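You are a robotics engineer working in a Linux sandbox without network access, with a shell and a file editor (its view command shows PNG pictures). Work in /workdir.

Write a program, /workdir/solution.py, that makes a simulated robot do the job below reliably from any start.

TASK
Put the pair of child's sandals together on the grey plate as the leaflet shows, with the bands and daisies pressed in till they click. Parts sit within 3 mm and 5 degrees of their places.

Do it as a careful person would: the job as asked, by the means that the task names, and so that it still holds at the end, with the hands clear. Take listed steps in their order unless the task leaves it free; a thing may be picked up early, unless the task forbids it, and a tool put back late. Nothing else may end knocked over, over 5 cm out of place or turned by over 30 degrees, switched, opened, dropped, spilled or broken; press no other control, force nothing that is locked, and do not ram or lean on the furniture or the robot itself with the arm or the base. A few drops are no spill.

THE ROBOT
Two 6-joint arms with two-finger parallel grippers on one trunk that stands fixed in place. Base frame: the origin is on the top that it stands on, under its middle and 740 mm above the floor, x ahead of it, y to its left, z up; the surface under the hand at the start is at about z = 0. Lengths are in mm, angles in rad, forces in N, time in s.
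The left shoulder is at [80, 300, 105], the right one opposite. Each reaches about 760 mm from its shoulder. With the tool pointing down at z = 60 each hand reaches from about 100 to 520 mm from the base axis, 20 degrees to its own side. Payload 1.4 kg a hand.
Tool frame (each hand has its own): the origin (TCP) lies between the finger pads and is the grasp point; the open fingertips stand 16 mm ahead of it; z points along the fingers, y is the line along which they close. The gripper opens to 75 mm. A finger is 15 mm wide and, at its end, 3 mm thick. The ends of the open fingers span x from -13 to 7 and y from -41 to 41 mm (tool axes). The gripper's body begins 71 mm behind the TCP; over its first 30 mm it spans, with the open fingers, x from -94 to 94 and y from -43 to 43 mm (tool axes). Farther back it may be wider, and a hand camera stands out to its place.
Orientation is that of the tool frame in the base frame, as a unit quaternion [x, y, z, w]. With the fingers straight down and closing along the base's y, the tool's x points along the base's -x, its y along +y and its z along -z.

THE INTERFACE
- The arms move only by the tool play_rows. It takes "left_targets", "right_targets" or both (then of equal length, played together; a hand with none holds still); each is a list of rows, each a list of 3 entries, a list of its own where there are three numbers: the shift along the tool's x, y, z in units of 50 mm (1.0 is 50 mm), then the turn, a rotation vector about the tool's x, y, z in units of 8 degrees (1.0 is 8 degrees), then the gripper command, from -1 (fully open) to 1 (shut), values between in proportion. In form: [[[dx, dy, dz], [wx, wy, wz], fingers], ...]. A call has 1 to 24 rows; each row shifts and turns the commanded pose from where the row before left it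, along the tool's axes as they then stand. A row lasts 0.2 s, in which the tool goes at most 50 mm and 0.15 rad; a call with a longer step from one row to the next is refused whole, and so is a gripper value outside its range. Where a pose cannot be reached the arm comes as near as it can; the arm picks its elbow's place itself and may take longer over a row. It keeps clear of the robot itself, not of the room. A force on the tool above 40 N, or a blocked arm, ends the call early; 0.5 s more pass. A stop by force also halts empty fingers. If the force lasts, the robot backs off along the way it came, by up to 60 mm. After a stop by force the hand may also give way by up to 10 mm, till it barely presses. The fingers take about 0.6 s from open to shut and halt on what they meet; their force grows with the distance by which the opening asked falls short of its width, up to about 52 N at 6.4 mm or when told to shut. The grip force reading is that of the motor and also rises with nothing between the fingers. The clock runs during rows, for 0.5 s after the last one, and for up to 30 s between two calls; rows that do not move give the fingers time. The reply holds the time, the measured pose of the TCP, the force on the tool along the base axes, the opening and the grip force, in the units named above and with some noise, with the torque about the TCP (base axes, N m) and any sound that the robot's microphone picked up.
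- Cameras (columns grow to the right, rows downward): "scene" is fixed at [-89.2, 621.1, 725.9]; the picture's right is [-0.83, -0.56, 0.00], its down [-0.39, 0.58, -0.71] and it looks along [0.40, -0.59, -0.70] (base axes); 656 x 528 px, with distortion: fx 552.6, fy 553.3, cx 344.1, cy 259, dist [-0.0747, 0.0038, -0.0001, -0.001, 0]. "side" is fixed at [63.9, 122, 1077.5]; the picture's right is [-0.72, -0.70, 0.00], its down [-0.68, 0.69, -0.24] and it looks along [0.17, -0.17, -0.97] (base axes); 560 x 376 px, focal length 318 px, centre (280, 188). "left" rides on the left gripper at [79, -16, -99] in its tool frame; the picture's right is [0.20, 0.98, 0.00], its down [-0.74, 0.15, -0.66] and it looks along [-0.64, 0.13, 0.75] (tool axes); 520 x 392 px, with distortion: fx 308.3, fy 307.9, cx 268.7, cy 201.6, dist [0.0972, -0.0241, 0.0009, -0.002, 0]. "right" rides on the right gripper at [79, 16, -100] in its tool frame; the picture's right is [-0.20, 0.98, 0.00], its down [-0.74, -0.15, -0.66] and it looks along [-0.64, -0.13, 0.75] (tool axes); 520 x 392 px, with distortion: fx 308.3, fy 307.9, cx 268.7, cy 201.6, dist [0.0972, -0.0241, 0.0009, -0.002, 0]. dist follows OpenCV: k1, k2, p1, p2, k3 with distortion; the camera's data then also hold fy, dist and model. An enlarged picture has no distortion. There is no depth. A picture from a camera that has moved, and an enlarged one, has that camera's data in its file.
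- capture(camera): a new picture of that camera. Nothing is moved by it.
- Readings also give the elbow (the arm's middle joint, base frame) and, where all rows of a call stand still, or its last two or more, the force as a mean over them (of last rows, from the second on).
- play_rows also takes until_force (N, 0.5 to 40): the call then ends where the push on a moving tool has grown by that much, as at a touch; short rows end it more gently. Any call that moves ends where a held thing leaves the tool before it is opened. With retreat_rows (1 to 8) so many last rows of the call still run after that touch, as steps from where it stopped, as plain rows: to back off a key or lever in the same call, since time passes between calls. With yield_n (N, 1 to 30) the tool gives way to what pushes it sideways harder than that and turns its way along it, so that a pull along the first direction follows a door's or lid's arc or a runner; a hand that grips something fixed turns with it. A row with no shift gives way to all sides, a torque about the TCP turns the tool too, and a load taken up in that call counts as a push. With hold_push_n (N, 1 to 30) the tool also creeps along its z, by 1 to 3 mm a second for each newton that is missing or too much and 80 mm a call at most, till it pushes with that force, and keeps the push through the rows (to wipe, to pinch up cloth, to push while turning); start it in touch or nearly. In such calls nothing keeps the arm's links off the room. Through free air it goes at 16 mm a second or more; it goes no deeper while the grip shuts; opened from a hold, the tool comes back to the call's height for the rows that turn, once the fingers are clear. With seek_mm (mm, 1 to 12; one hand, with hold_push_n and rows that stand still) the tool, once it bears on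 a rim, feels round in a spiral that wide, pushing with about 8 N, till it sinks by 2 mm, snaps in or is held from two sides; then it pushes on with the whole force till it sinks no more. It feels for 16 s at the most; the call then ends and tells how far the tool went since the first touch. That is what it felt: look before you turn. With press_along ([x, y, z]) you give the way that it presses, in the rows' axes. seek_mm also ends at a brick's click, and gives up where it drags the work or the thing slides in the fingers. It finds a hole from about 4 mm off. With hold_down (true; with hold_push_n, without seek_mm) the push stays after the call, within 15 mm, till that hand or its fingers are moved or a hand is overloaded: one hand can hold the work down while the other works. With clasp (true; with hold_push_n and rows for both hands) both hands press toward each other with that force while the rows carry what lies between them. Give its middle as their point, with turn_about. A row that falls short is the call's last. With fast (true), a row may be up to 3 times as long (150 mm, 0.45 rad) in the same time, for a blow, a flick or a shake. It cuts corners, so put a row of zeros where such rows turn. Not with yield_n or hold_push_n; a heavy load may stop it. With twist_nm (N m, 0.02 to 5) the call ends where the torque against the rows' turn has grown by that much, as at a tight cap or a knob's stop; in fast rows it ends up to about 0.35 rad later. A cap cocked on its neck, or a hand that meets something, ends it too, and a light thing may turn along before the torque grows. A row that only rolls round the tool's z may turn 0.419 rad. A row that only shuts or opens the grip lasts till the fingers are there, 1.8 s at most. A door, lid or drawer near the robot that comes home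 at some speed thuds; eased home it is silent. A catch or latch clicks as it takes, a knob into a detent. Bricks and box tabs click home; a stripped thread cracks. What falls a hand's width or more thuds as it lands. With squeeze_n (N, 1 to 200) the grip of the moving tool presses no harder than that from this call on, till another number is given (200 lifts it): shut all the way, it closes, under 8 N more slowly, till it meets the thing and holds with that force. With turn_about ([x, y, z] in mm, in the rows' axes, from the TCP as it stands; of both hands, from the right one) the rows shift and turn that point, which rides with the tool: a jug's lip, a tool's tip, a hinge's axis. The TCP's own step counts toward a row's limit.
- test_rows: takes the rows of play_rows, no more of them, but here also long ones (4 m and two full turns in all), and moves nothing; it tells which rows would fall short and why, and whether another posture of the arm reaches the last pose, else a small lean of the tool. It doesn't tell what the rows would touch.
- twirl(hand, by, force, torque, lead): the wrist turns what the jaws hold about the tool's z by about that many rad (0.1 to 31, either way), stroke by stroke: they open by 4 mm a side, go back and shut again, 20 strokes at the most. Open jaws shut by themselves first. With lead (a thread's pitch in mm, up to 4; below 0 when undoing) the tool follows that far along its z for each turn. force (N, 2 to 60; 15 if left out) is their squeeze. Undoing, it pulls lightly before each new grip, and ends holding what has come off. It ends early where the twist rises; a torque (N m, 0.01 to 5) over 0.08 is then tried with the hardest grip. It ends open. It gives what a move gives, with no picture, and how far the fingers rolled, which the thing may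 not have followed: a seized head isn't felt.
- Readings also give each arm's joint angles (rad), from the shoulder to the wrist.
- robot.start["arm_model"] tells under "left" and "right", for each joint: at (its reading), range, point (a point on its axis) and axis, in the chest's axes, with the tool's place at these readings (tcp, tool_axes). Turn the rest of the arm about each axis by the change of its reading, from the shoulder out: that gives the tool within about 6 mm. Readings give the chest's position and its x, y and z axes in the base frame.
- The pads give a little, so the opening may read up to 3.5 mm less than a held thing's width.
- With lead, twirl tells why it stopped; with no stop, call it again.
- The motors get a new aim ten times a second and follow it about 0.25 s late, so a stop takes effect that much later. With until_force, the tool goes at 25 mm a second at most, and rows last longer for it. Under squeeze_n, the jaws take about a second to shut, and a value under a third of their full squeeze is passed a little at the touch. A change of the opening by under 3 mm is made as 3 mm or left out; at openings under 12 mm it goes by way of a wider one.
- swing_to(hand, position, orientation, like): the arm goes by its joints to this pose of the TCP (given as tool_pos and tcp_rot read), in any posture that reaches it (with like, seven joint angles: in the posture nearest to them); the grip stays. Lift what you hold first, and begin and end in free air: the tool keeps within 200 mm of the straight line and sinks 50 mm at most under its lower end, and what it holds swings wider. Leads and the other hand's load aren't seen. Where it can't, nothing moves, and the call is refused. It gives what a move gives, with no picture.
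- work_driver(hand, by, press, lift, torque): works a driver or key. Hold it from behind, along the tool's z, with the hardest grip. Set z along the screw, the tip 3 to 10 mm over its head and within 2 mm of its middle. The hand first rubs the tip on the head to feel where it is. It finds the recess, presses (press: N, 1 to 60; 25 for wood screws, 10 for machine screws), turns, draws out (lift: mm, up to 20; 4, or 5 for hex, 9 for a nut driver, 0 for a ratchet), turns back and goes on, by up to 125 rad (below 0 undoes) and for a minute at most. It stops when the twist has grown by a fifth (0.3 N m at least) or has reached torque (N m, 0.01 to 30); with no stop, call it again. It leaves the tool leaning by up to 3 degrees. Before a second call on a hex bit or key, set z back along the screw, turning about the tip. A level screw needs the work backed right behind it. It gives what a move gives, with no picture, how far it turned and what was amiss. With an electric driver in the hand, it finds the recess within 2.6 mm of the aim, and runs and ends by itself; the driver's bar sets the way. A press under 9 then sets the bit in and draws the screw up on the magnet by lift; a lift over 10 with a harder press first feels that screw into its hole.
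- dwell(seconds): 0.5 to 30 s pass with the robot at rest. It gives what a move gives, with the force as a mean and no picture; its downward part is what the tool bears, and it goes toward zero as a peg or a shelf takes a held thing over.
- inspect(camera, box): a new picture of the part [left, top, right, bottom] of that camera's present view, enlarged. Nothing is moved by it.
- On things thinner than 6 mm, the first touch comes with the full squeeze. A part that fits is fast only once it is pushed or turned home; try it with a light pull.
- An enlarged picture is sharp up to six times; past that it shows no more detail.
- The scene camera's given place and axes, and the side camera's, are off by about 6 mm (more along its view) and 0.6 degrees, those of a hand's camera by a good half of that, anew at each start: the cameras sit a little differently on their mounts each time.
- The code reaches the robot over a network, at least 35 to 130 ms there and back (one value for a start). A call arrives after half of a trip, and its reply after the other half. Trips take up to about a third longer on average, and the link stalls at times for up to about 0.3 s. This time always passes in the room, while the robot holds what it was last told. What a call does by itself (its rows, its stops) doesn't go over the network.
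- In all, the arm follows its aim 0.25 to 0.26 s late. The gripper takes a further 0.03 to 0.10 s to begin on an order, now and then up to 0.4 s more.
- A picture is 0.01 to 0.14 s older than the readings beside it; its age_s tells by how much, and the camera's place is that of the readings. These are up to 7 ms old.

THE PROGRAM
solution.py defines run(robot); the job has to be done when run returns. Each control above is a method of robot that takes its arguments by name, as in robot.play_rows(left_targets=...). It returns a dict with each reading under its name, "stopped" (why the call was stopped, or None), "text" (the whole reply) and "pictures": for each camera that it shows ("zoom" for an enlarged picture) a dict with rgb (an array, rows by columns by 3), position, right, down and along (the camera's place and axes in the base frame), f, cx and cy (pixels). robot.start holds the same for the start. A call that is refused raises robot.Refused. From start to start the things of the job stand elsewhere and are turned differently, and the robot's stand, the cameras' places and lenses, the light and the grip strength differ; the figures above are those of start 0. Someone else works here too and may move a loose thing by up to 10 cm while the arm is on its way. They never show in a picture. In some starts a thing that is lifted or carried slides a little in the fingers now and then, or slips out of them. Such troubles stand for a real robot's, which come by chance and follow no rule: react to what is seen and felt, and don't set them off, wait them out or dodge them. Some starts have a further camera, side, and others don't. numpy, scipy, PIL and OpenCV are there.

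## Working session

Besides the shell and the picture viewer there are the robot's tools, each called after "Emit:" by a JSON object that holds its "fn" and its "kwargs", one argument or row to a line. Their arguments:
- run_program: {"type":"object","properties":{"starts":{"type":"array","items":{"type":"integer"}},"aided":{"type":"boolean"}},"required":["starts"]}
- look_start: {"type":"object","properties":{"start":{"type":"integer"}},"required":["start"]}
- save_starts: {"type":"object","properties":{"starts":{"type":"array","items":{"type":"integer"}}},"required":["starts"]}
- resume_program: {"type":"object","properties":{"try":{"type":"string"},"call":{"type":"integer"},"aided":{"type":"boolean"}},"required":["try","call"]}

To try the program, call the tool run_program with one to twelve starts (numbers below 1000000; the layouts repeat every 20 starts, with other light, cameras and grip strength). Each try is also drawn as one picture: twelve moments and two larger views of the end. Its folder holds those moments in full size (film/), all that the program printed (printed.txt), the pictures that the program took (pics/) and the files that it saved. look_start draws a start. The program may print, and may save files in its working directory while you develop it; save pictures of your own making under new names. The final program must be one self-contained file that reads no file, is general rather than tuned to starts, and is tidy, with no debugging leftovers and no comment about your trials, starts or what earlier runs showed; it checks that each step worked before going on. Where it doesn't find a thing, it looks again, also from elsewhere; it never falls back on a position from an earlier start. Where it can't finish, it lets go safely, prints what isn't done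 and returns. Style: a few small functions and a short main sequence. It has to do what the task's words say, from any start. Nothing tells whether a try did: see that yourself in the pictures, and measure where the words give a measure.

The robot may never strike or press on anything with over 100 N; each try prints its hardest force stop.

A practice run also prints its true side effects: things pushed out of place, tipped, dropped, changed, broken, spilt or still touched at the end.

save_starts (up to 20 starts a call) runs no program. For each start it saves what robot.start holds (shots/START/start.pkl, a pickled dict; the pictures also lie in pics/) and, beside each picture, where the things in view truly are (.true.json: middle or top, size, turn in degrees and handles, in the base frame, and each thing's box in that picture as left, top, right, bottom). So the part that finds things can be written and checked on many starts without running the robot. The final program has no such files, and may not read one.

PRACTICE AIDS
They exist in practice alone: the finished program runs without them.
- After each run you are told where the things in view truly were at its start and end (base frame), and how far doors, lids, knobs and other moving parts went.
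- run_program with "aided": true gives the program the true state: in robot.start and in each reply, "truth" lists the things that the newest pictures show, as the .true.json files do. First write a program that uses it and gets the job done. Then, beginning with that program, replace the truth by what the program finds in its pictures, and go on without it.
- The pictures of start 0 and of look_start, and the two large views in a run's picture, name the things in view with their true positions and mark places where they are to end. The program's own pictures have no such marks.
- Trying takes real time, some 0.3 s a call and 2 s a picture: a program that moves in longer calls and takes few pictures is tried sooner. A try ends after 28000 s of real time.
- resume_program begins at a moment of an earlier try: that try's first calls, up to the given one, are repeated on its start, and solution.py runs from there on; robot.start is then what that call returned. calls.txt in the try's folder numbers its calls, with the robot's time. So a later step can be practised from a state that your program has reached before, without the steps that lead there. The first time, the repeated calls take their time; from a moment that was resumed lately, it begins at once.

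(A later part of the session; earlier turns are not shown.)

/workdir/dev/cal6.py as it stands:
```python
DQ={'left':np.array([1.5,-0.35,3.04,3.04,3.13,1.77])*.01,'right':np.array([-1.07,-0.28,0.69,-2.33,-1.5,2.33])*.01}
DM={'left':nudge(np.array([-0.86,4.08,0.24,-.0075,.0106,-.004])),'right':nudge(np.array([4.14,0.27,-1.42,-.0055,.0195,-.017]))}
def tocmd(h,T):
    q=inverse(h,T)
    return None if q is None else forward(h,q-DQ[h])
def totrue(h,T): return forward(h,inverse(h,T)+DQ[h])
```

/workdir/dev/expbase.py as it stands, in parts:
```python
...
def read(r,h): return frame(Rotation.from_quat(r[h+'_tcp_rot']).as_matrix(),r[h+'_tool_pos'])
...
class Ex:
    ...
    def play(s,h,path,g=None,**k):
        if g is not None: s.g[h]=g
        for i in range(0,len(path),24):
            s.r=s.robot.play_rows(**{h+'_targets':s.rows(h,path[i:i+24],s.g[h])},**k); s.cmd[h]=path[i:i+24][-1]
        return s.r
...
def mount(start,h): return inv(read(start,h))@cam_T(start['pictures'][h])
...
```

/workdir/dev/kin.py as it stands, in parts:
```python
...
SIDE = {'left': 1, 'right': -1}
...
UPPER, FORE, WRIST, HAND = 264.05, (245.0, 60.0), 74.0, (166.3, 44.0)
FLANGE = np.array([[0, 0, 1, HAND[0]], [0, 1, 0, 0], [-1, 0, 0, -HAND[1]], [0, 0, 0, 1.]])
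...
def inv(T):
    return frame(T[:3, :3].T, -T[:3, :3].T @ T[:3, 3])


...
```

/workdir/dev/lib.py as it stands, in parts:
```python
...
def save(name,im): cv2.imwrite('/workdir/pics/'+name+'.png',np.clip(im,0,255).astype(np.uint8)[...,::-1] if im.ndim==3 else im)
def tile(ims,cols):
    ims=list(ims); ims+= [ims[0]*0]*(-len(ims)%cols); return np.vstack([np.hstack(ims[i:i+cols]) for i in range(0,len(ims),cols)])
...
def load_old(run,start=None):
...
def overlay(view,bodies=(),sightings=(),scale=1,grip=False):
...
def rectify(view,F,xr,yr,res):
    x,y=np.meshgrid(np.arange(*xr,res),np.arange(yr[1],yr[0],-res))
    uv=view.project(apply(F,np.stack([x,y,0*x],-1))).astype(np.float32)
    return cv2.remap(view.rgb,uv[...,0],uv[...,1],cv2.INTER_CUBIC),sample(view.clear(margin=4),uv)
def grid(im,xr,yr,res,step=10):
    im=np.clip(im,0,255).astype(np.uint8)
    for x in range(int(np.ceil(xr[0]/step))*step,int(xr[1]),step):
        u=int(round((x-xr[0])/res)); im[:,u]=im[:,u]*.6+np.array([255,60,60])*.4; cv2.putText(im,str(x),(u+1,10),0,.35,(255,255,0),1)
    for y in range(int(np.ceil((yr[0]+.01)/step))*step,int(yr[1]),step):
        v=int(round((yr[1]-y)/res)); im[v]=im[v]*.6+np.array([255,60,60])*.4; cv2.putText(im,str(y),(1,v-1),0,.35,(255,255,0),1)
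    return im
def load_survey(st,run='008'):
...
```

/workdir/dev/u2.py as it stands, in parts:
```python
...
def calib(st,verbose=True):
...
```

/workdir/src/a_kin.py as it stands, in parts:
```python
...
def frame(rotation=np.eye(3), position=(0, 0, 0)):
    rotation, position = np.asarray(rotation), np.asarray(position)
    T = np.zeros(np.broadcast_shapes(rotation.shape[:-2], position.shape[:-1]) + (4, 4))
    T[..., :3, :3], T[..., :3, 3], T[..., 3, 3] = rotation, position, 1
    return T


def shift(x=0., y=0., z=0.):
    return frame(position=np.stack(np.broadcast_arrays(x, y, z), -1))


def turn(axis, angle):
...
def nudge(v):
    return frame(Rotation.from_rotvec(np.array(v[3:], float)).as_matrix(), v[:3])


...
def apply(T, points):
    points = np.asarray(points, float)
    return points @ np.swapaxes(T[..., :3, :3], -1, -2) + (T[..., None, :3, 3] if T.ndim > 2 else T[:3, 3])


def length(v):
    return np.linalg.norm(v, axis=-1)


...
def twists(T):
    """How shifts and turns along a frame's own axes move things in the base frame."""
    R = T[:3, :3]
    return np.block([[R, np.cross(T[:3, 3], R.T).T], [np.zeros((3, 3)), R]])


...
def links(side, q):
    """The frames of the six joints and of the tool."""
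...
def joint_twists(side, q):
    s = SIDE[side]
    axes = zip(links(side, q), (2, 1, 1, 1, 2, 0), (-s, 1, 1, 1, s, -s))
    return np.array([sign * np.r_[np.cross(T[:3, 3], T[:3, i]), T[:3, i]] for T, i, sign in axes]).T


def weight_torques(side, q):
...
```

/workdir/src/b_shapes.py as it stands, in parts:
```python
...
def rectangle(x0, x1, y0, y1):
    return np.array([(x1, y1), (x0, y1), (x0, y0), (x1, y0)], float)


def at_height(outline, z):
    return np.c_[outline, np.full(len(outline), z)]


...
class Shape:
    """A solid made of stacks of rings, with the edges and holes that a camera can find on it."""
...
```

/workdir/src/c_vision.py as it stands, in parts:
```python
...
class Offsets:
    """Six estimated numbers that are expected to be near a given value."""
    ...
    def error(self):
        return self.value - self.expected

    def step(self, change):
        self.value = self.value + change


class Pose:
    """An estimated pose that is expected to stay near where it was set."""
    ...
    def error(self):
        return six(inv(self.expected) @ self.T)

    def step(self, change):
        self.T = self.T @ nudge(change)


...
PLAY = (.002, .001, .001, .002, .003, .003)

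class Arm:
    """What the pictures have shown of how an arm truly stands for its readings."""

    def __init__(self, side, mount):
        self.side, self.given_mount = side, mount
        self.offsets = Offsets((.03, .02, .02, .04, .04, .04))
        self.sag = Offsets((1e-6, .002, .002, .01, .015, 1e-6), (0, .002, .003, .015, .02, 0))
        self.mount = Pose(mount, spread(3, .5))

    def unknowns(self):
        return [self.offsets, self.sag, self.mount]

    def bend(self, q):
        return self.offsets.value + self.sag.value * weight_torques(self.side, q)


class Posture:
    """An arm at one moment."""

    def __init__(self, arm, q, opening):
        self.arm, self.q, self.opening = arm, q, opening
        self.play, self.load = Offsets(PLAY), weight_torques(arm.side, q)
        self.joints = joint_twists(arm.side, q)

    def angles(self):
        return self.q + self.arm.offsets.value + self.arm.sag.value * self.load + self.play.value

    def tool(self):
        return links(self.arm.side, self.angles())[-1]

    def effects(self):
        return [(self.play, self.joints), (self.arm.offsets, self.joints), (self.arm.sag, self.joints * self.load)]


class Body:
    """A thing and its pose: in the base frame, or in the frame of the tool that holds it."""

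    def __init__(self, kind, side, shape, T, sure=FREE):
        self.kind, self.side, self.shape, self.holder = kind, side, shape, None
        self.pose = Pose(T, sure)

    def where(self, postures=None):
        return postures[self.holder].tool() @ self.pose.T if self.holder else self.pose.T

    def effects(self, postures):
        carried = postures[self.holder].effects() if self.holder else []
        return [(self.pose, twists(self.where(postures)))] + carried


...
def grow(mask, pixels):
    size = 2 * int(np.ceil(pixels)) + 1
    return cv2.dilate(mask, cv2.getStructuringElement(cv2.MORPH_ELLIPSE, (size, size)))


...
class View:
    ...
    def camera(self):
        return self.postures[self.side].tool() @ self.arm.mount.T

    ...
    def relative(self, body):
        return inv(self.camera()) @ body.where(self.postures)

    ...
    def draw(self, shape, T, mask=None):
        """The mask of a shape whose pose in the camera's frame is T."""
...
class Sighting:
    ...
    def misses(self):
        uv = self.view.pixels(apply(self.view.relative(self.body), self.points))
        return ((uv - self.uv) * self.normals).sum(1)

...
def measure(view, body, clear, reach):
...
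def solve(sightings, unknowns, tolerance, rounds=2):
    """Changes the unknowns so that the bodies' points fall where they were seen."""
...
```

```bash
cd /workdir/dev; cat > u5.py <<'E'
from lib import *
from scipy.optimize import least_squares
D=pickle.load(open('D8.pkl','rb'))
def fk(side,q,E):
    s, q = SIDE[side], np.moveaxis(q, -1, 0)
    pre=[shift(60, 300 * s, 105),shift(20),shift(z=UPPER_ARM),shift(FOREARM[0], 0, FOREARM[1]),shift(WRIST),np.eye(4)]
    rot=[turn('z', -s * q[0]),turn('y', q[1]),turn('y', q[2] - np.pi / 2),turn('y', q[3]),turn('z', s * (q[4] - np.pi / 2)),turn('x', -s * q[5])]
    T=np.eye(4)
    for a,e,b in zip(pre,E,rot): T=T@a@e@b
    return T@FLANGE
def fit(st,extra,verbose=True):
    d=D[st];obs=[o for o in d['obs'] if (o['w']>2).any()]
    obs=[{**o,**{k:o[k][o['w']>2] for k in ('P','uv','n','w')}} for o in obs]
    vis=sorted({o['vi'] for o in obs})
    names={};sig=[]
    def add(n,s): s=np.atleast_1d(s);names[n]=slice(len(sig),len(sig)+len(s));sig.extend(s)
    for h in SIDE:
        add(h+'off',[.01,.01,.01,.03,.03,.04]);add(h+'mt',[2.5,2.5,5,.005,.005,.005]);add(h+'sag',[1e-9,.002,.002,.02,.02,1e-9])
        for k in range(5):
            if f't{k}' in extra: add(h+f't{k}',[6,6,6])
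            if f'r{k}' in extra: add(h+f'r{k}',[.015]*3)
        if 'sin' in extra: add(h+'sin',[.02]*12)
    for i in range(len(d['bodies'])): add(f'b{i}',[.3,.3,.005])
    for v in vis: add(f'p{v}',np.array(PLAY))
    sig=np.array(sig)
    qs={o['vi']:(o['side'],o['q'],weight_torques(o['side'],o['q'])) for o in obs}
    def res(z):
        x=z*sig;g=lambda n,df=0:x[names[n]] if n in names else df
        B=[shift(b[3]['centre'][0]+g(f'b{i}')[0],b[3]['centre'][1]+g(f'b{i}')[1],16)@turn('z',b[3]['yaw']*DEGREE+g(f'b{i}')[2]) for i,b in enumerate(d['bodies'])]
        C={}
        for h in SIDE:
            vv=[v for v in qs if qs[v][0]==h];sn=g(h+'sin',np.zeros(12))
            Q=np.array([qs[v][1]+g(h+'off')+g(h+'sag')*qs[v][2]+g(f'p{v}')+sn[:6]*np.sin(qs[v][1])+sn[6:]*np.cos(qs[v][1]) for v in vv])
            E=[nudge(np.r_[g(h+f't{k}',np.zeros(3)),g(h+f'r{k}',np.zeros(3))]) for k in range(6)]
            C.update(zip(vv,inv(fk(h,Q,E)@d['mount'][h]@nudge(g(h+'mt')))))
        r=[]
        for o in obs:
            X=apply(C[o['vi']]@B[o['body']],o['P']);h=o['side']
            r.append(((X[:,:2]/X[:,2:]*o['f']+o['c']-o['uv'])*o['n']).sum(1)/.12)
        return np.r_[np.concatenate(r),z]
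    s=least_squares(res,np.zeros(len(sig)),method='lm',max_nfev=2000);x=s.x*sig
    ev=2*s.cost+np.linalg.slogdet(s.jac.T@s.jac)[1]
    if verbose:
        for h in SIDE: print('   ',{k[len(h):]:(x[v]*(np.array([1,1,1,100,100,100]) if k[len(h):]=='mt' else 1 if k[len(h)]=='t' else 100)).round(1).tolist() for k,v in names.items() if k.startswith(h)})
    return ev
if __name__=='__main__':
  for ex in (['t0'],['t0','r0'],['t1','t2','t3'],['t1','t2','t3','r0'],['sin','r0'],['t0','r0','t1','t2','t3'],['t0','r0','sin'],['t0','r0','r1','r2','r3','r4']): print(ex,[round(fit(st,ex,False)) for st in (0,3,8,11,15)],flush=True)
E
time python u5.py
```

```text
['t0'] [917, 999, 871, 855, 968]
['t0', 'r0'] [891, 875, 805, 758, 920]
['t1', 't2', 't3'] [1305, 1248, 1400, 1101, 1138]
['t1', 't2', 't3', 'r0'] [1283, 1115, 1273, 1065, 1039]
['sin', 'r0'] [1328, 1138, 1322, 1198, 1039]
['t0', 'r0', 't1', 't2', 't3'] [911, 901, 833, 786, 945]
['t0', 'r0', 'sin'] [929, 915, 849, 804, 958]
['t0', 'r0', 'r1', 'r2', 'r3', 'r4'] [910, 900, 829, 781, 937]
real	1m6.324s
user	1m10.101s
sys	0m0.284s
```

```bash
cd /workdir/dev; python - <<'E'
from lib import *
ims=[]
for st in (0,8,19):
    arms,views,start,truth=load_survey(st)
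    for v in views:
        if v.tag in('tip','open'):
            v.postures[v.side].opening={'tip':0,'open':75}[v.tag]
            v.rgb=255*(v.rgb/255)**.6
            ims.append(cv2.resize(overlay(v,grip=True),(468,353)))
save('m',tile(ims,4))
E
```

```text
(no output)
```

View /workdir/pics/m.png

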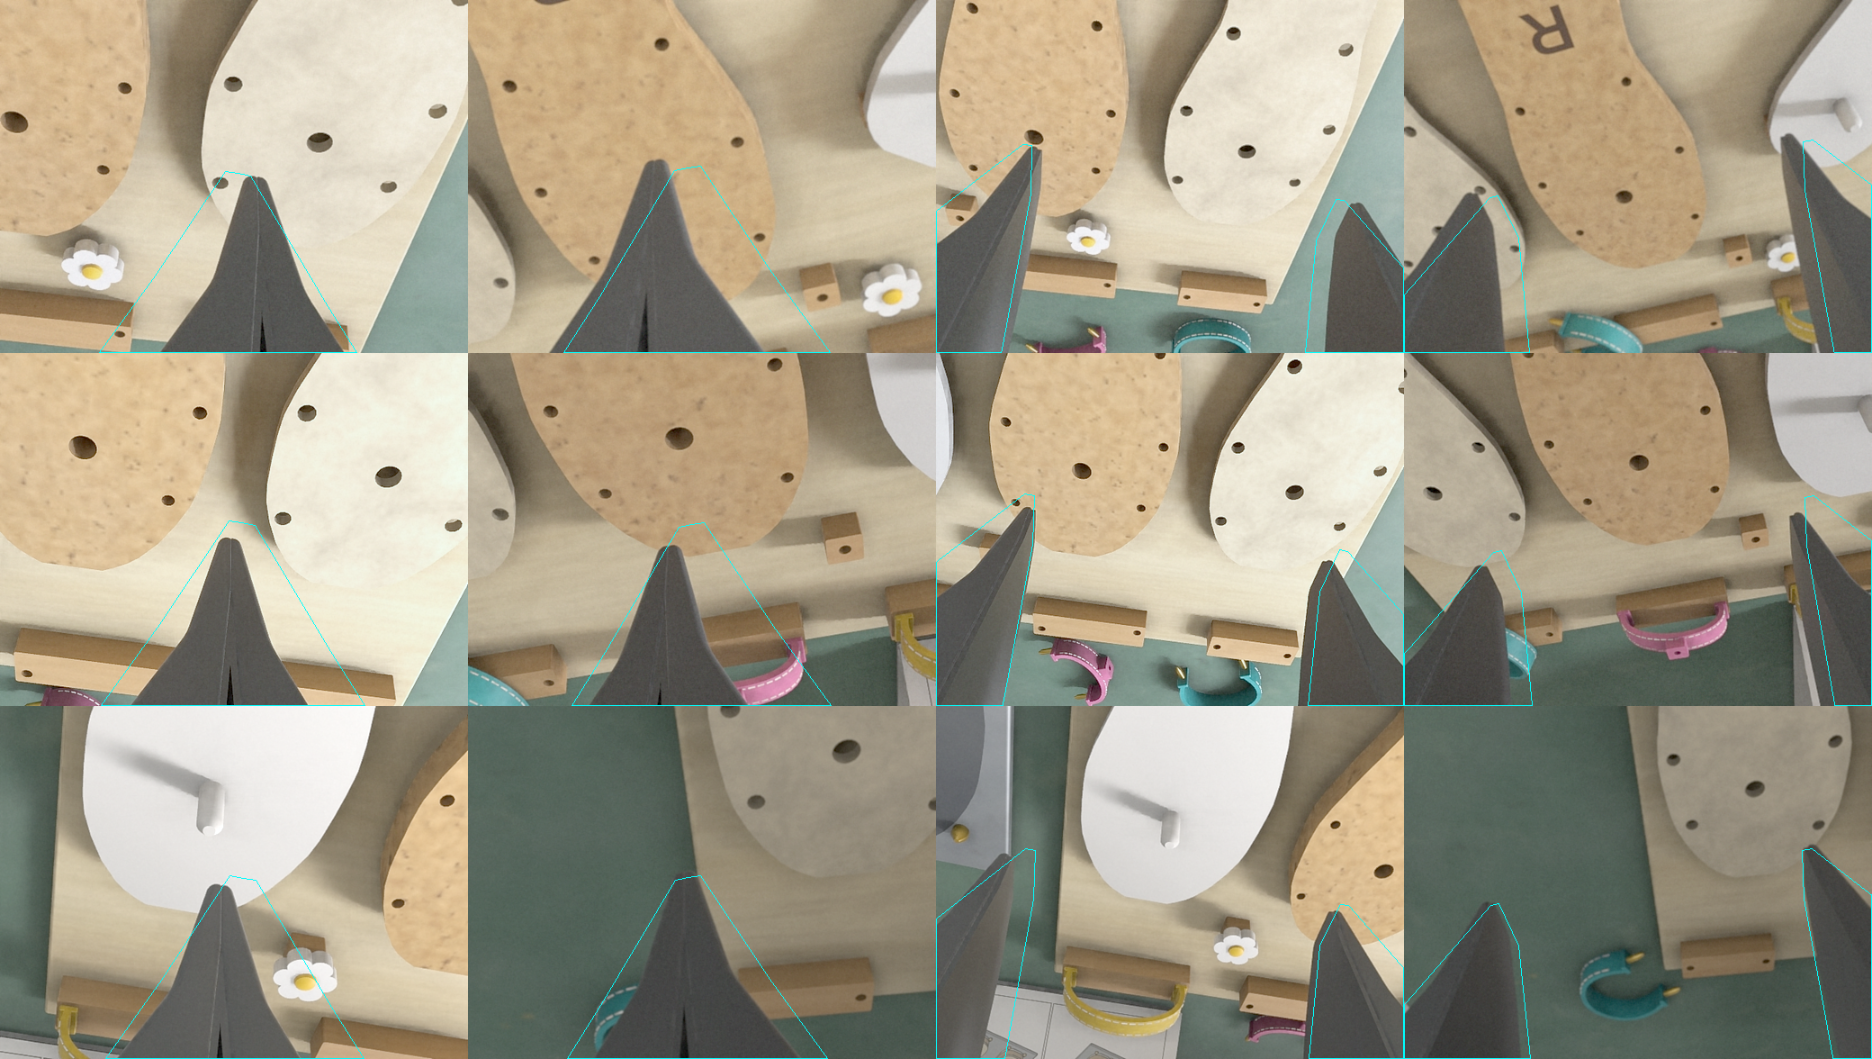

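```bash
cd /workdir/dev; python - <<'E'
from lib import *
exec(open('cal6.py').read().split('def tocmd')[0])
arms,views,st=load_old('007_start6',6)
for h in SIDE: arms[h].offsets.value=DQ[h];arms[h].sag.value*=0;arms[h].mount.T=arms[h].given_mount@DM[h]
ims=[]
for i,pl in ((77,'y'),(81,'x'),(85,'y'),(89,'x')):
    v=views[i];T=v.postures['right'].tool()
    F=T@(frame(np.array([[0,0,1],[1,0,0],[0,1,0.]])) if pl=='y' else frame(np.array([[1,0,0],[0,0,-1],[0,1,0.]])))
    if pl=='y': F=T@shift(x=0)@inv(T)@F
    xr,yr=((-60,60) if pl=='y' else (-90,30)),(-70,30)
    im,_=rectify(v,F,xr,yr,.14);im=255*(im.clip(0)/255)**.6
    print(apply(inv(T),v.camera()[:3,3]))
    ims.append(grid(im,xr,yr,.14))
save('m',tile(ims,2))
E
```

```text
[-326.04   -0.2  -104.95]
[  -3.73  326.96 -107.24]
[-327.79    0.7  -107.39]
[  -4.14  327.35 -106.94]
```

View /workdir/pics/m.png

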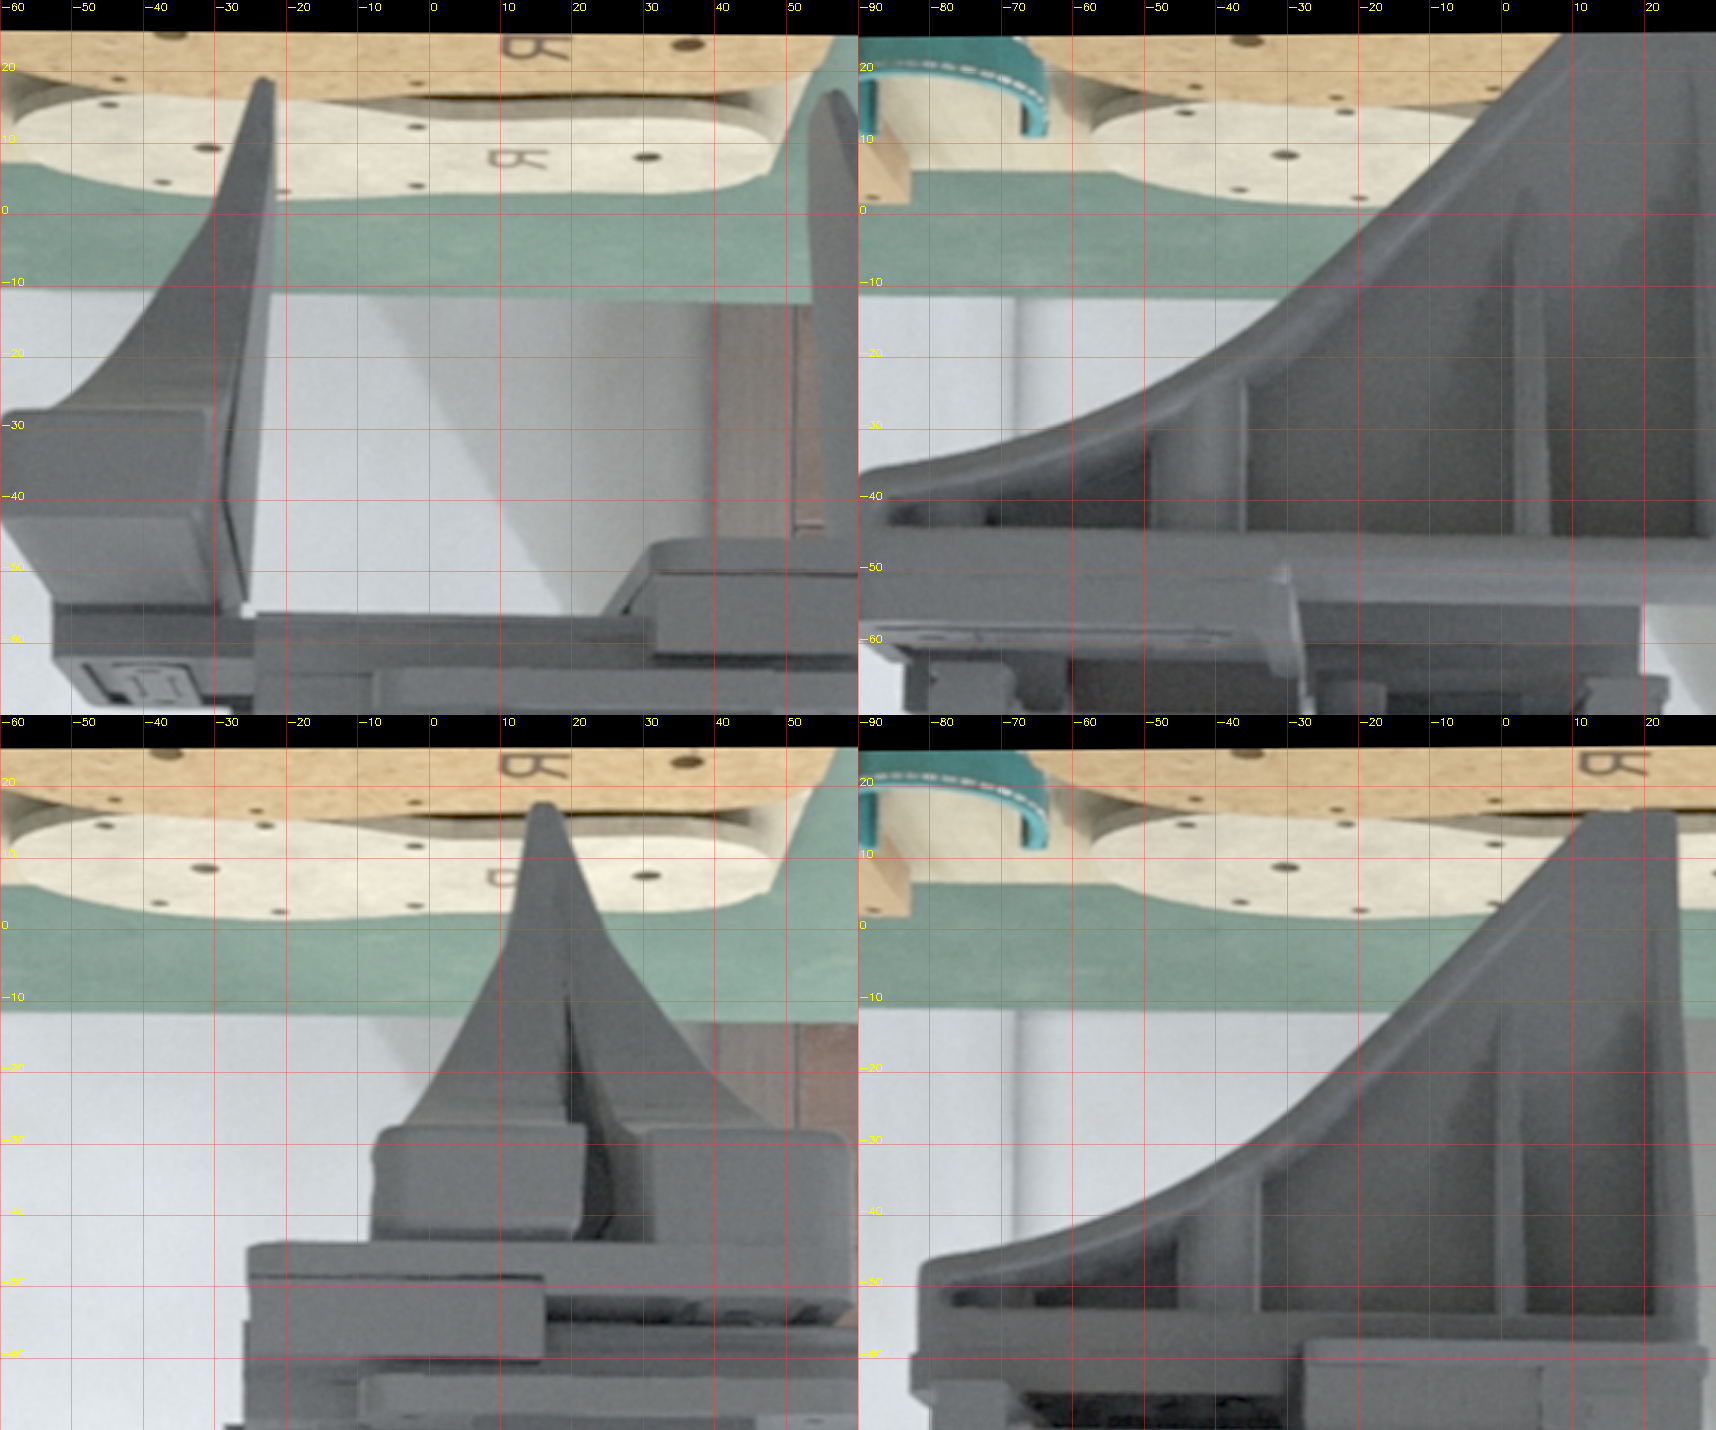

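```bash
cd /workdir; python - <<'E'
import re
p='src/c_vision.py';s=open(p).read()
a=s.index("class Arm:");b=s.index("class Body:")
s=s[:a]+'''class Arm:
    """What the pictures have shown of how an arm truly stands for its readings."""

    def __init__(self, side, mount):
        self.side, self.given_mount, self.foot = side, mount, shift(60, 300 * SIDE[side])
        self.stand = Pose(self.foot @ nudge((0, 0, 0, .003 * SIDE[side], -.012, 0)), (9, 3, 1.5, .003, .004, 1e-6))
        self.offsets = Offsets((.008, .008, .01, .03, .028, .04), (-.005, .002, .005, 0, 0, 0))
        self.sag = Offsets((1e-6, .001, .002, .008, .008, 1e-6), (0, .0005, .001, .007, .017, 0))
        self.mount = Pose(mount, (2.5, 2.5, 5, .005, .005, .004))

    def unknowns(self):
        return [self.stand, self.offsets, self.sag, self.mount]

    def bend(self, q):
        return self.offsets.value + self.sag.value * weight_torques(self.side, q)

    def base(self):
        return self.stand.T @ inv(self.foot)


class Posture:
    """An arm at one moment."""

    def __init__(self, arm, q, opening):
        self.arm, self.q, self.opening = arm, q, opening
        self.play, self.load = Offsets(PLAY), weight_torques(arm.side, q)
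        self.joints = joint_twists(arm.side, q)

    def tool(self):
        angles = self.q + self.arm.offsets.value + self.arm.sag.value * self.load + self.play.value
        return self.arm.base() @ links(self.arm.side, angles)[-1]

    def effects(self):
        return [(self.play, self.joints), (self.arm.offsets, self.joints), (self.arm.sag, self.joints * self.load),
                (self.arm.stand, twists(self.arm.stand.T))]


'''+s[b:]
open(p,'w').write(s)
E
cd dev; cat > sfit.py <<'E'
from lib import *
def segs(shape):
    polys=list(shape.faces)+list(getattr(shape,'extra',[]))
    return np.vstack(polys),np.vstack([np.roll(f,-1,0) for f in polys])
def shapefit(make,theta,sig,pairs,unknowns,reaches,theta0=None,verbose=True):
    """make(theta)->{key:shape}; pairs: (view,body,clear); body.key selects the shape"""
    theta=np.array(theta,float);sig=np.array(sig,float);theta0=theta.copy() if theta0 is None else theta0
    for reach in reaches:
        base=make(theta);pert=[make(theta+np.eye(len(theta))[k]*.01) for k in range(len(theta))]
        dS={key:[np.stack([(segs(p[key])[e]-segs(base[key])[e])/.01 for p in pert],-1) for e in (0,1)] for key in base}
        for v,b,c in pairs:
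            if getattr(b,'key',None) in base: b.shape=base[b.key]
        S=[measure(v,b,c,reach) for v,b,c in pairs]
        index={id(u):slice(6*i,6*i+6) for i,u in enumerate(unknowns)};N=6*len(unknowns)
        st=np.r_[np.concatenate([u.spread for u in unknowns]),sig]**-2
        H=np.diag(st);g=st*np.r_[np.concatenate([u.error() for u in unknowns]),theta-theta0];tol=reach/3
        for s in S:
            if not len(s.points): continue
            C=s.view.camera();W=s.body.where(s.view.postures);world=apply(W,s.points);local=apply(inv(C),world);m=s.misses()
            sl=s.normals*s.view.focal/local[:,2:];sl=np.c_[sl,-(sl*local[:,:2]).sum(1)/local[:,2]]@C[:3,:3].T
            E=np.zeros((6,N))
            for sign,eff in ((1,s.body.effects(s.view.postures)),(-1,s.view.effects())):
                for u,tw in eff:
                    if id(u) in index: E[:,index[id(u)]]+=sign*tw
            Jt=np.zeros((len(m),len(theta)))
            if getattr(s.body,'key',None) in base:
                A,B=segs(s.body.shape);d=B-A
                t=np.clip(((s.points[:,None]-A)*d).sum(-1)/((d*d).sum(-1)+1e-12),0,1);dist=length(A+t[...,None]*d-s.points[:,None]);k=dist.argmin(1);tt=t[np.arange(len(k)),k][:,None,None]
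                dP=((1-tt)*dS[s.body.key][0][k]+tt*dS[s.body.key][1][k])*(dist.min(1)<.01)[:,None,None]
                Jt=np.einsum('ni,nik->nk',sl@W[:3,:3],dP)
            J=np.c_[np.c_[sl,np.cross(world,sl)]@E,Jt];w=s.weights/(1+(m/tol)**2)**2/max(tol,.7)**2
            H+=J.T@(J*w[:,None]);g+=J.T@(m*w)
        x=np.linalg.solve(H,-g)
        for u,c in zip(unknowns,x[:N].reshape(-1,6)): u.step(c)
        theta=theta+x[N:]
        m=np.concatenate([s.misses() for s in S])
        if verbose: print(reach,'n',len(m),'/',sum(s.expected for s in S),'med',np.median(abs(m)).round(2),theta if len(theta)<24 else '')
    return theta,S
E
cat > u6.py <<'E'
from u2 import *
from sfit import *
Z=[16,14.5,0,-20]
def make(th):
    out={}
    for s in (1,-1):
        front=[6.3,7,7+th[0],7+th[1]];back=[th[2],th[3],th[4],th[5]];thick=th[6:10];inner=[th[10],0,0,th[11]]
        sh=Shape([np.array([at_height(rectangle(b,f,s*i,s*t),z) for z,f,b,t,i in zip(Z,front,back,thick,inner)])],1.5,outlined='dark')
        rim=sh.rims[0][1];sh.rims=[('dark',rim[rim[:,0,2]>-19])];out[s]=sh
    return out
th=[.5,1.2,-5,-7,-21,-41,1.6,2.3,6.3,12.5,.1,.3]
F=make(th);pairs=[];unk=[];A=[]
for st in (0,3,8,11,13,15,18,19):
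    arms,views,bodies,sightings,truth=calib(st,st in (0,3,8))
    for h in SIDE:
        a=arms[h];A.append((a,a.mount.T.copy()));a.mount=Pose(a.mount.T,(1.5,1.5,4,.004,.004,.003));unk.append(a.mount)
        for v in views:
            if v.side==h and v.tag in('tip','open'):
                w={'tip':0,'open':75}[v.tag]
                if w==0: print(st,h,v.postures[h].opening,end=';')
                bs=[]
                for s in (1,-1):
                    b=Body('finger',None,F[s],shift(y=s*w/2));b.holder=h;b.key=s;bs.append(b)
                for b,o in (bs,bs[::-1]):
                    pairs.append([v,b,1-grow(v.blind,3),o])
def clear(p):
    v,b,c,o=p
    return v,b,c*(1-grow(v.draw(o.shape,v.relative(o)),1))
for reaches,sg in (((25,20,14,10),1e-3),((10,8,6),1.5),((5,4,3),1.5),((3,3),1.5)):
    th,S=shapefit(make,th,[sg]*12,[clear(p) for p in pairs],unk,reaches)
E=np.array([six(inv(m)@a.mount.T)*[1,1,1,57,57,57] for a,m in A]);print(E,E.mean(0),E.std(0))
E=np.array([six(inv(a.given_mount)@a.mount.T)*[1,1,1,57,57,57] for a,m in A]);print(E.mean(0),E.std(0))
vs=list({id(p[0]):p[0] for p in pairs}.values())
for v in vs: v.rgb=255*(v.rgb/255)**.6
save('m',tile([overlay(v,[p[1] for p in pairs if p[0] is v],S) for v in vs[:4]+vs[-4:]],4))
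E
time python u6.py
```

```text
left 0.75 [315.  -37.5   0. ]
right 0.67 [297.5 -30.    0. ]
0 time 2.8 0.7 2.0
   footbed left [-4.64  4.14] 0.3 [   0.91 1176.  ]
   cork left [-4.03  4.98] 0.2 [  0.98 848.  ]
   cork right [-2.53  4.54] -0.2 [  1. 640.]
   footbed right [-2.43  4.88] -0.1 [   0.94 1132.  ]
   plate None [-3.06  4.89] 0.4 [   0.78 2024.  ]
   [-0.39 -0.84  0.46 -2.82  0.31  2.59] [ 0.    0.15  0.06  0.52  1.54 -0.  ] [-2.17  0.42  1.23 -0.14 -0.28 -0.11]
   [-0.85 -0.4   1.1   1.95 -6.04  5.82] [ 0.    0.05  0.22  1.05  1.96 -0.  ] [ 4.43  2.65 -0.1  -0.01  0.3   0.06]
   med miss 0.2345048425977579
0 left 0.0;0 right 0.0;left 0.81 [305.  80.   4.]
right 0.81 [305.  80.   2.]
3 time 2.8 0.7 2.0
   cork left [-9.26  3.71] 0.6 [  1. 640.]
   footbed left [-9.91  3.3 ] 0.6 [   0.99 1307.  ]
   cork right [-5.77  3.15] 0.3 [  0.99 936.  ]
   footbed right [-4.81  3.54] 0.3 [   0.99 1592.  ]
   plate None [-7.1   3.11] -0.2 [   0.87 2215.  ]
   [-0.84  0.21  1.03  3.49  0.2  -1.67] [ 0.    0.04  0.28  0.83  1.96 -0.  ] [-2.21  0.44 -2.16 -0.18 -0.12  0.01]
   [-0.54  0.19  1.18 -2.82 -4.12 -2.73] [0.   0.1  0.14 0.67 0.74 0.  ] [-0.3   0.52 -7.36  0.12 -0.16 -0.09]
   med miss 0.18598162327895174
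3 left 0.0;3 right 0.0;left 0.82 [255. -20.   0.]
right 0.79 [272.5 -20.    0. ]
8 time 2.8 0.7 1.8
   cork left [2.91 1.19] 0.2 [  1. 784.]
   footbed left [2.1 0.8] 0.2 [   0.81 1034.  ]
   cork right [5.68 0.66] -0.1 [  1. 656.]
   footbed right [5.93 0.81] 0.0 [  0.94 896.  ]
   plate None [5.13 0.49] 0.6 [   0.83 1830.  ]
   [-1.05 -0.32  1.58 -1.41 -1.75 -4.95] [0.   0.13 0.24 0.62 0.58 0.  ] [  1.75   2.42 -11.07   0.19  -0.13  -0.09]
   [-0.69  0.01  0.58 -8.66 -2.62  0.99] [0.   0.02 0.11 0.2  1.13 0.  ] [ 3.51  1.32 -3.45  0.57 -0.04 -0.14]
   med miss 0.2487305660279807
8 left 0.0;8 right 0.0;11 left 0.0;11 right 0.0;13 left 0.0;13 right 0.0;15 left 0.0;15 right 0.0;18 left 0.0;18 right 0.0;19 left 0.0;19 right 0.0;25 n 2399 / 2639 med 4.07 [  0.5   1.2  -5.   -7.  -21.  -41.    1.6   2.3   6.3  12.5   0.1   0.3]
20 n 2391 / 2642 med 3.3 [  0.5   1.2  -5.   -7.  -21.  -41.    1.6   2.3   6.3  12.5   0.1   0.3]
14 n 2244 / 2637 med 2.78 [  0.5   1.2  -5.   -7.  -21.  -41.    1.6   2.3   6.3  12.5   0.1   0.3]
10 n 2063 / 2635 med 2.37 [  0.5   1.2  -5.   -7.  -21.  -41.    1.6   2.3   6.3  12.5   0.1   0.3]
10 n 2072 / 2638 med 2.16 [ -0.53   0.29  -4.55  -7.04 -20.14 -40.9    0.46   1.9    5.92  13.08  -0.14   1.14]
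8 n 2070 / 2673 med 0.99 [ -0.55  -0.12  -4.63  -7.33 -20.04 -40.39   0.95   1.9    5.27  13.49  -0.22   1.29]
6 n 1969 / 2611 med 0.65 [ -0.5   -0.38  -4.6   -7.52 -20.1  -39.66   0.84   1.91   4.98  13.69  -0.26   1.23]
5 n 1909 / 2550 med 0.55 [ -0.36  -0.76  -4.55  -7.57 -20.13 -38.33   0.89   1.94   4.79  13.98  -0.28   1.07]
4 n 1873 / 2559 med 0.47 [ -0.25  -0.89  -4.55  -7.48 -20.02 -37.78   0.73   1.97   4.66  14.01  -0.25   1.05]
3 n 1794 / 2547 med 0.4 [ -0.19  -0.84  -4.57  -7.26 -19.83 -37.58   0.39   1.99   4.61  13.93  -0.19   1.09]
3 n 1816 / 2557 med 0.35 [ -0.13  -1.12  -4.58  -7.07 -19.7  -36.55   0.01   2.01   4.58  14.1   -0.15   0.97]
3 n 1766 / 2525 med 0.3 [ -0.11  -1.16  -4.62  -6.99 -19.62 -36.61  -0.48   2.03   4.57  14.07  -0.12   1.02]
[[-0.03 -0.77  2.12  0.11 -0.13  0.12]
 [-0.12 -0.73  1.54  0.12  0.15  0.15]
 [ 0.31 -0.7   1.12  0.09  0.05 -0.08]
 [-0.69 -1.18  2.72  0.03  0.26 -0.16]
 [ 0.37 -2.62  3.43  0.09  0.    0.  ]
 [ 0.22 -2.61  4.97  0.15  0.17 -0.18]
 [-0.72 -2.08  2.31  0.11 -0.15  0.07]
 [-0.14 -2.07  1.18  0.08  0.36 -0.21]
 [-0.69 -2.39  1.52  0.09 -0.08 -0.06]
 [ 1.14 -2.16  2.29  0.06  0.01 -0.01]
 [ 0.05 -0.57  2.09 -0.09  0.04  0.27]
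 [ 0.84 -1.57  0.24  0.1   0.07  0.01]
 [ 0.12 -1.84  2.22  0.08  0.02  0.03]
 [ 0.89 -0.35  1.81  0.02  0.03 -0.01]
 [ 0.47  0.03 -0.45 -0.12  0.24  0.08]
 [-0.64 -0.87  1.21  0.06  0.06 -0.18]] [ 0.08 -1.41  1.9   0.06  0.07 -0.01] [0.56 0.83 1.2  0.07 0.13 0.13]
[ 0.41 -0.41  1.28  0.21  0.09 -0.02] [2.27 1.65 3.57 0.26 0.29 0.17]
real	0m49.448s
user	0m48.780s
sys	0m2.325s
```

View /workdir/pics/m.png

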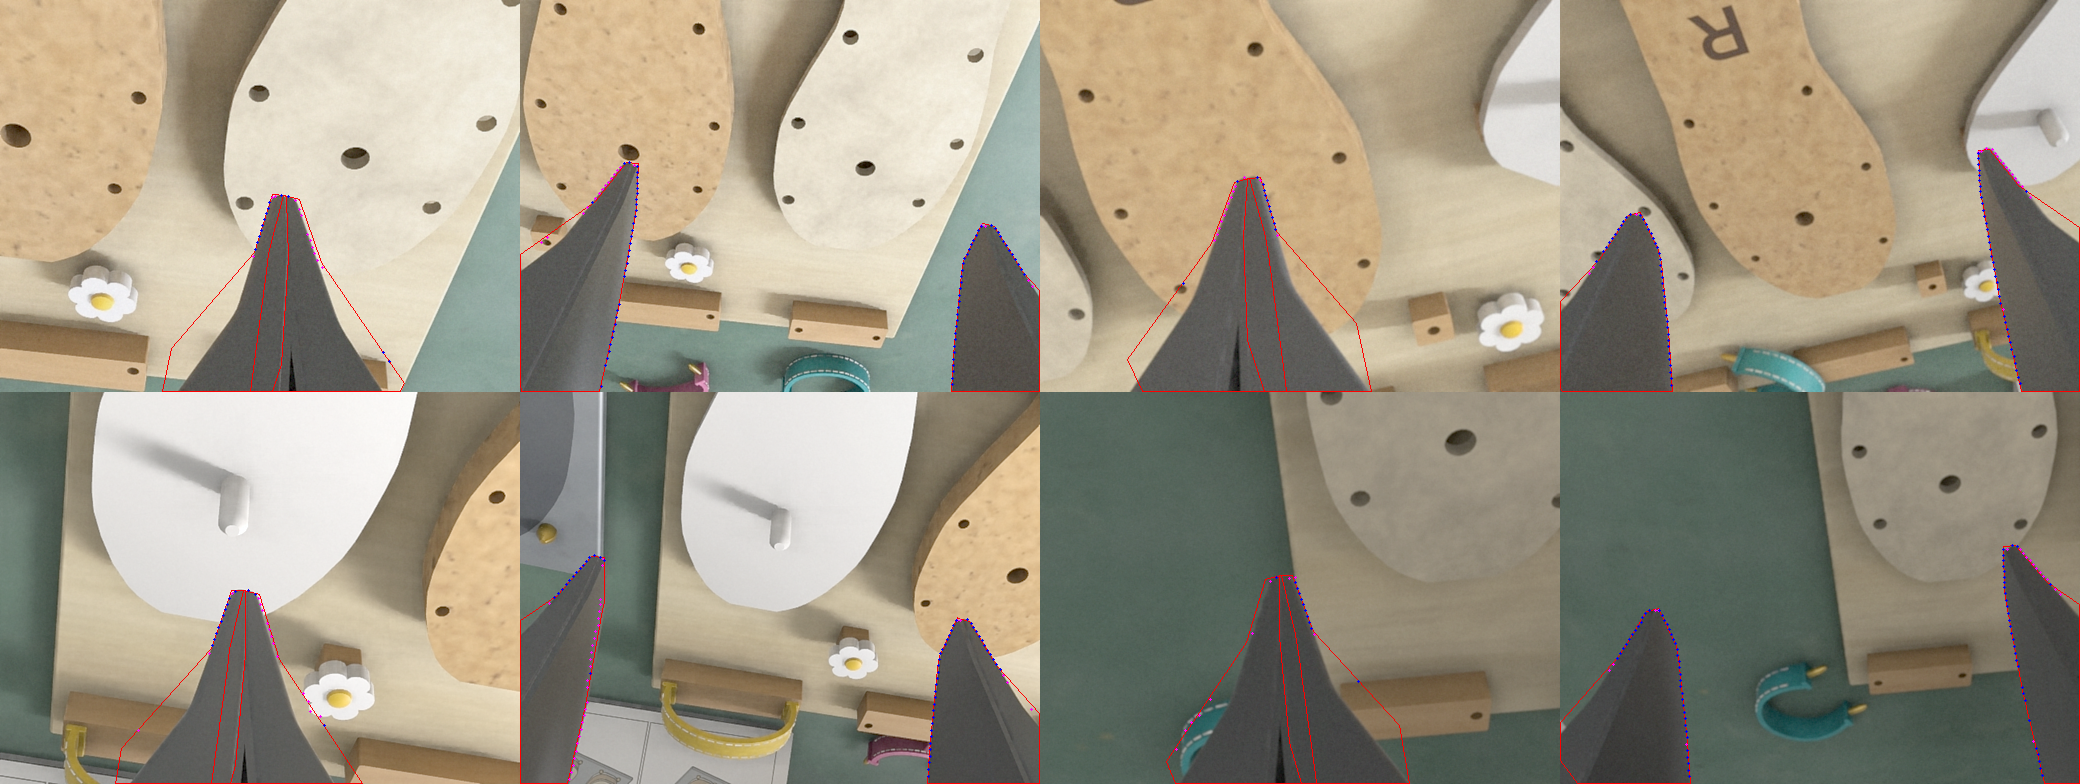

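```bash
cd /workdir/dev; python - <<'E'
s=open('u6.py').read()
a=s.index("Z=[");b=s.index("F=make(th)")
s=s[:a]+'''Z=[16,14.5,0,-5,-20]
def make(th):
    out={}
    for s in (1,-1):
        front=[6.3,7,7.5,7.7,8.2];back=th[0:5];tf=th[5:10];tb=th[10:15];inner=[0,0,0,0,th[15]]
        sh=Shape([np.array([at_height(np.array([(f,s*a),(b,s*c),(b,s*i),(f,s*i)]),z) for z,f,b,a,c,i in zip(Z,front,back,tf,tb,inner)])],1.5,outlined='dark')
        rim=sh.rims[0][1];sh.rims=[('dark',rim[rim[:,0,2]>-19])];out[s]=sh
    return out
th=[-5,-7,-21,-26,-41, 1.3,1.9,4.2,5,10, 1.3,2,6,8,13,.3]
'''+s[b:]
s=s.replace("[sg]*12","[sg]*5+[sg]*10+[sg/3]").replace("st in (0,3,8))","False)").replace("((10,8,6),1.5),((5,4,3),1.5),((3,3),1.5)","((12,10,8,6),1.),((5,4,3),1.),((3,3),1.)").replace("print(E,E.mean","print(E.mean")
open('u6.py','w').write(s)
E
python u6.py | tail -5
```

```text
3 n 2487 / 2662 med 0.56 [ -4.84  -6.5  -19.24 -22.48 -39.76  -0.24   1.78   4.22   4.86   7.96   1.3    2.     6.     7.94  13.     1.2 ]
3 n 2461 / 2647 med 0.52 [ -4.81  -6.51 -19.25 -22.46 -39.62  -0.88   1.77   4.21   4.86   7.89   1.3    2.     6.     7.96  13.     1.22]
3 n 2471 / 2702 med 0.49 [ -4.8   -6.52 -19.26 -22.47 -39.57  -0.8    1.78   4.2    4.87   7.83   1.3    2.     6.     7.92  13.     1.26]
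[ 0.03 -1.17  1.62  0.1   0.09 -0.01] [1.35 0.81 1.14 0.11 0.57 0.1 ]
[ 0.35 -0.18  1.01  0.25  0.11 -0.01] [2.48 1.56 3.53 0.27 0.66 0.15]
```

View /workdir/pics/m.png

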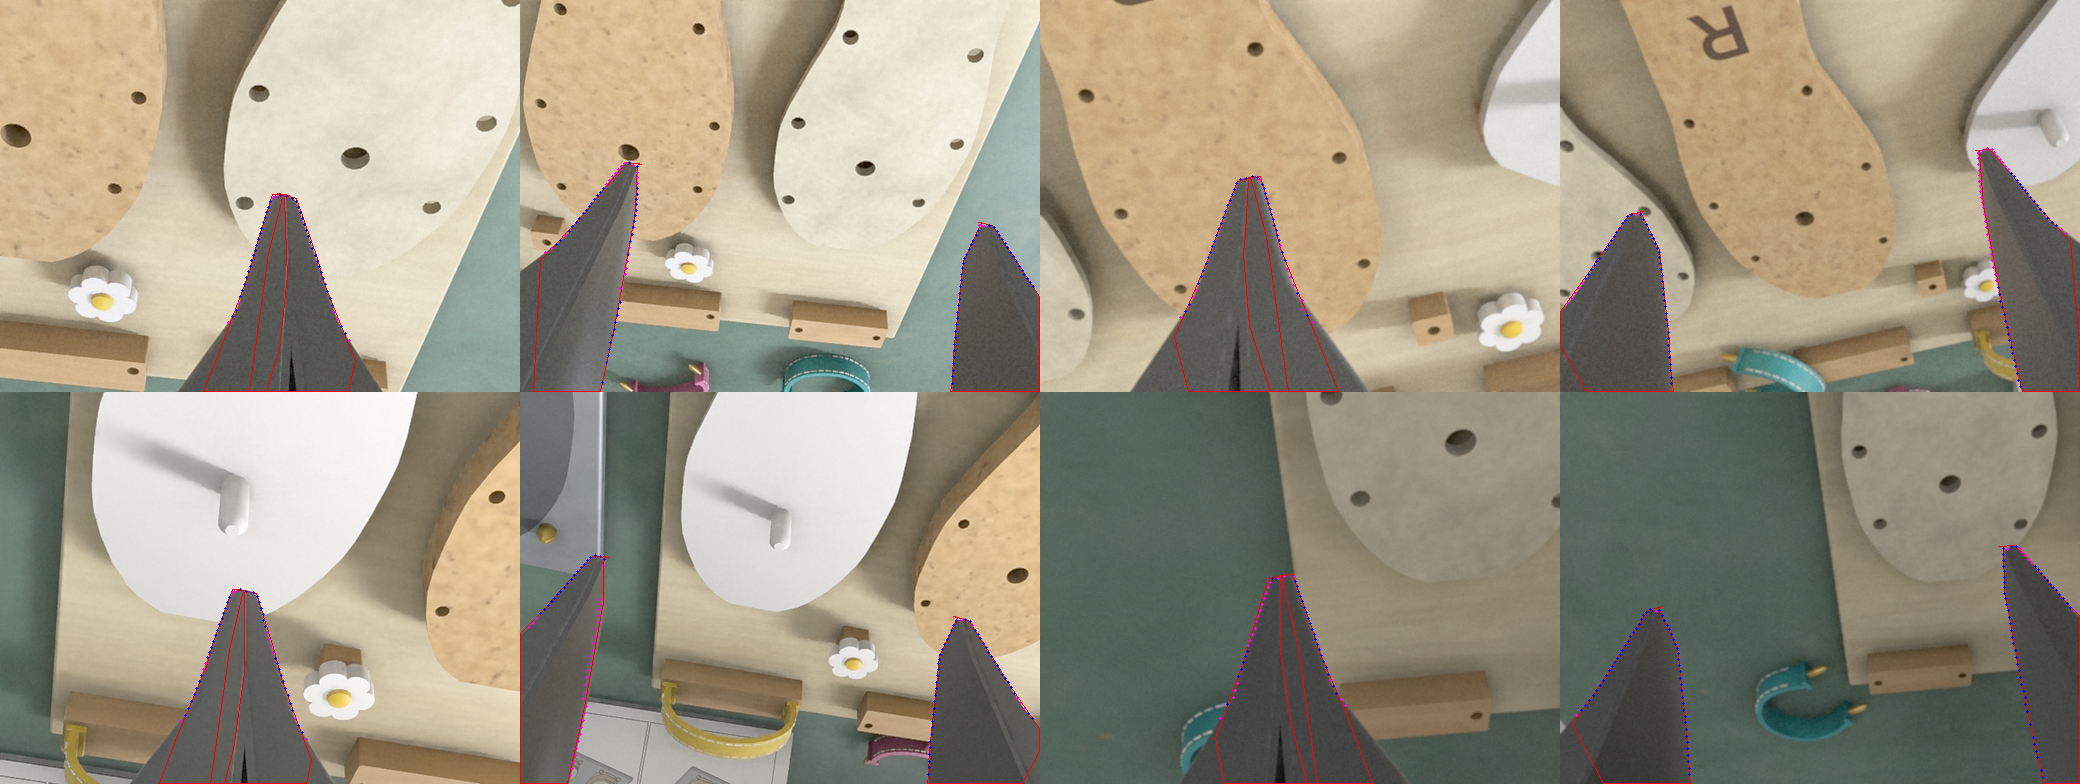

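```bash
cd /workdir/dev; python - <<'E'
s=open('u6.py').read()
a=s.index("Z=[");b=s.index("F=make(th)")
s=s[:a]+'''Z=[16,15,-4.5,-20]
def make(th):
    out={}
    for s in (1,-1):
      for w in (0,75):
        front=[6.3,7,7.6,8.2];back=[th[0],th[1],th[2],-40];tf=[1.2,th[3],th[4],8];tb=[1.2,th[3],7.7,13];inner=[0,0,th[5],1.2];g=th[6]*w/75
        sh=Shape([np.array([at_height(np.array([(f,s*(a+g)),(b,s*(c+g)),(b,s*(i+g)),(f,s*g)]),z) for z,f,b,a,c,i in zip(Z,front,back,tf,tb,inner)])],1.5,outlined='dark')
        rim=sh.rims[0][1];sh.rims=[('dark',rim[(rim[:,0,2]>-4.4)])];out[s,w]=sh
    return out
th=[-5,-6,-22.5,1.7,4.8,0,0]
'''+s[b:]
s=s.replace("[sg]*5+[sg]*10+[sg/3]","[sg]*7").replace("F[s],","F[s,w],").replace("b.key=s;","b.key=s,w;")
s=s.replace("vs=list(","print(E[::2].mean(0),E[1::2].mean(0))\nvs=list(")
open('u6.py','w').write(s)
E
python u6.py | tail -5
```

```text
3 n 1788 / 1885 med 0.35 [ -4.8   -6.39 -19.23   1.76   4.97  -1.21   0.9 ]
3 n 1783 / 1886 med 0.33 [ -4.79  -6.38 -19.1    1.76   4.97  -1.26   0.93]
[ 0.05 -1.1  -0.86  0.04  0.07 -0.01] [0.68 0.86 1.21 0.08 0.23 0.15]
[ 0.37 -0.1  -1.47  0.19  0.1  -0.01] [2.4  1.56 3.5  0.28 0.35 0.18]
[ 0.58  0.03 -0.92  0.19 -0.15  0.09] [ 0.17 -0.22 -2.03  0.19  0.34 -0.12]
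```

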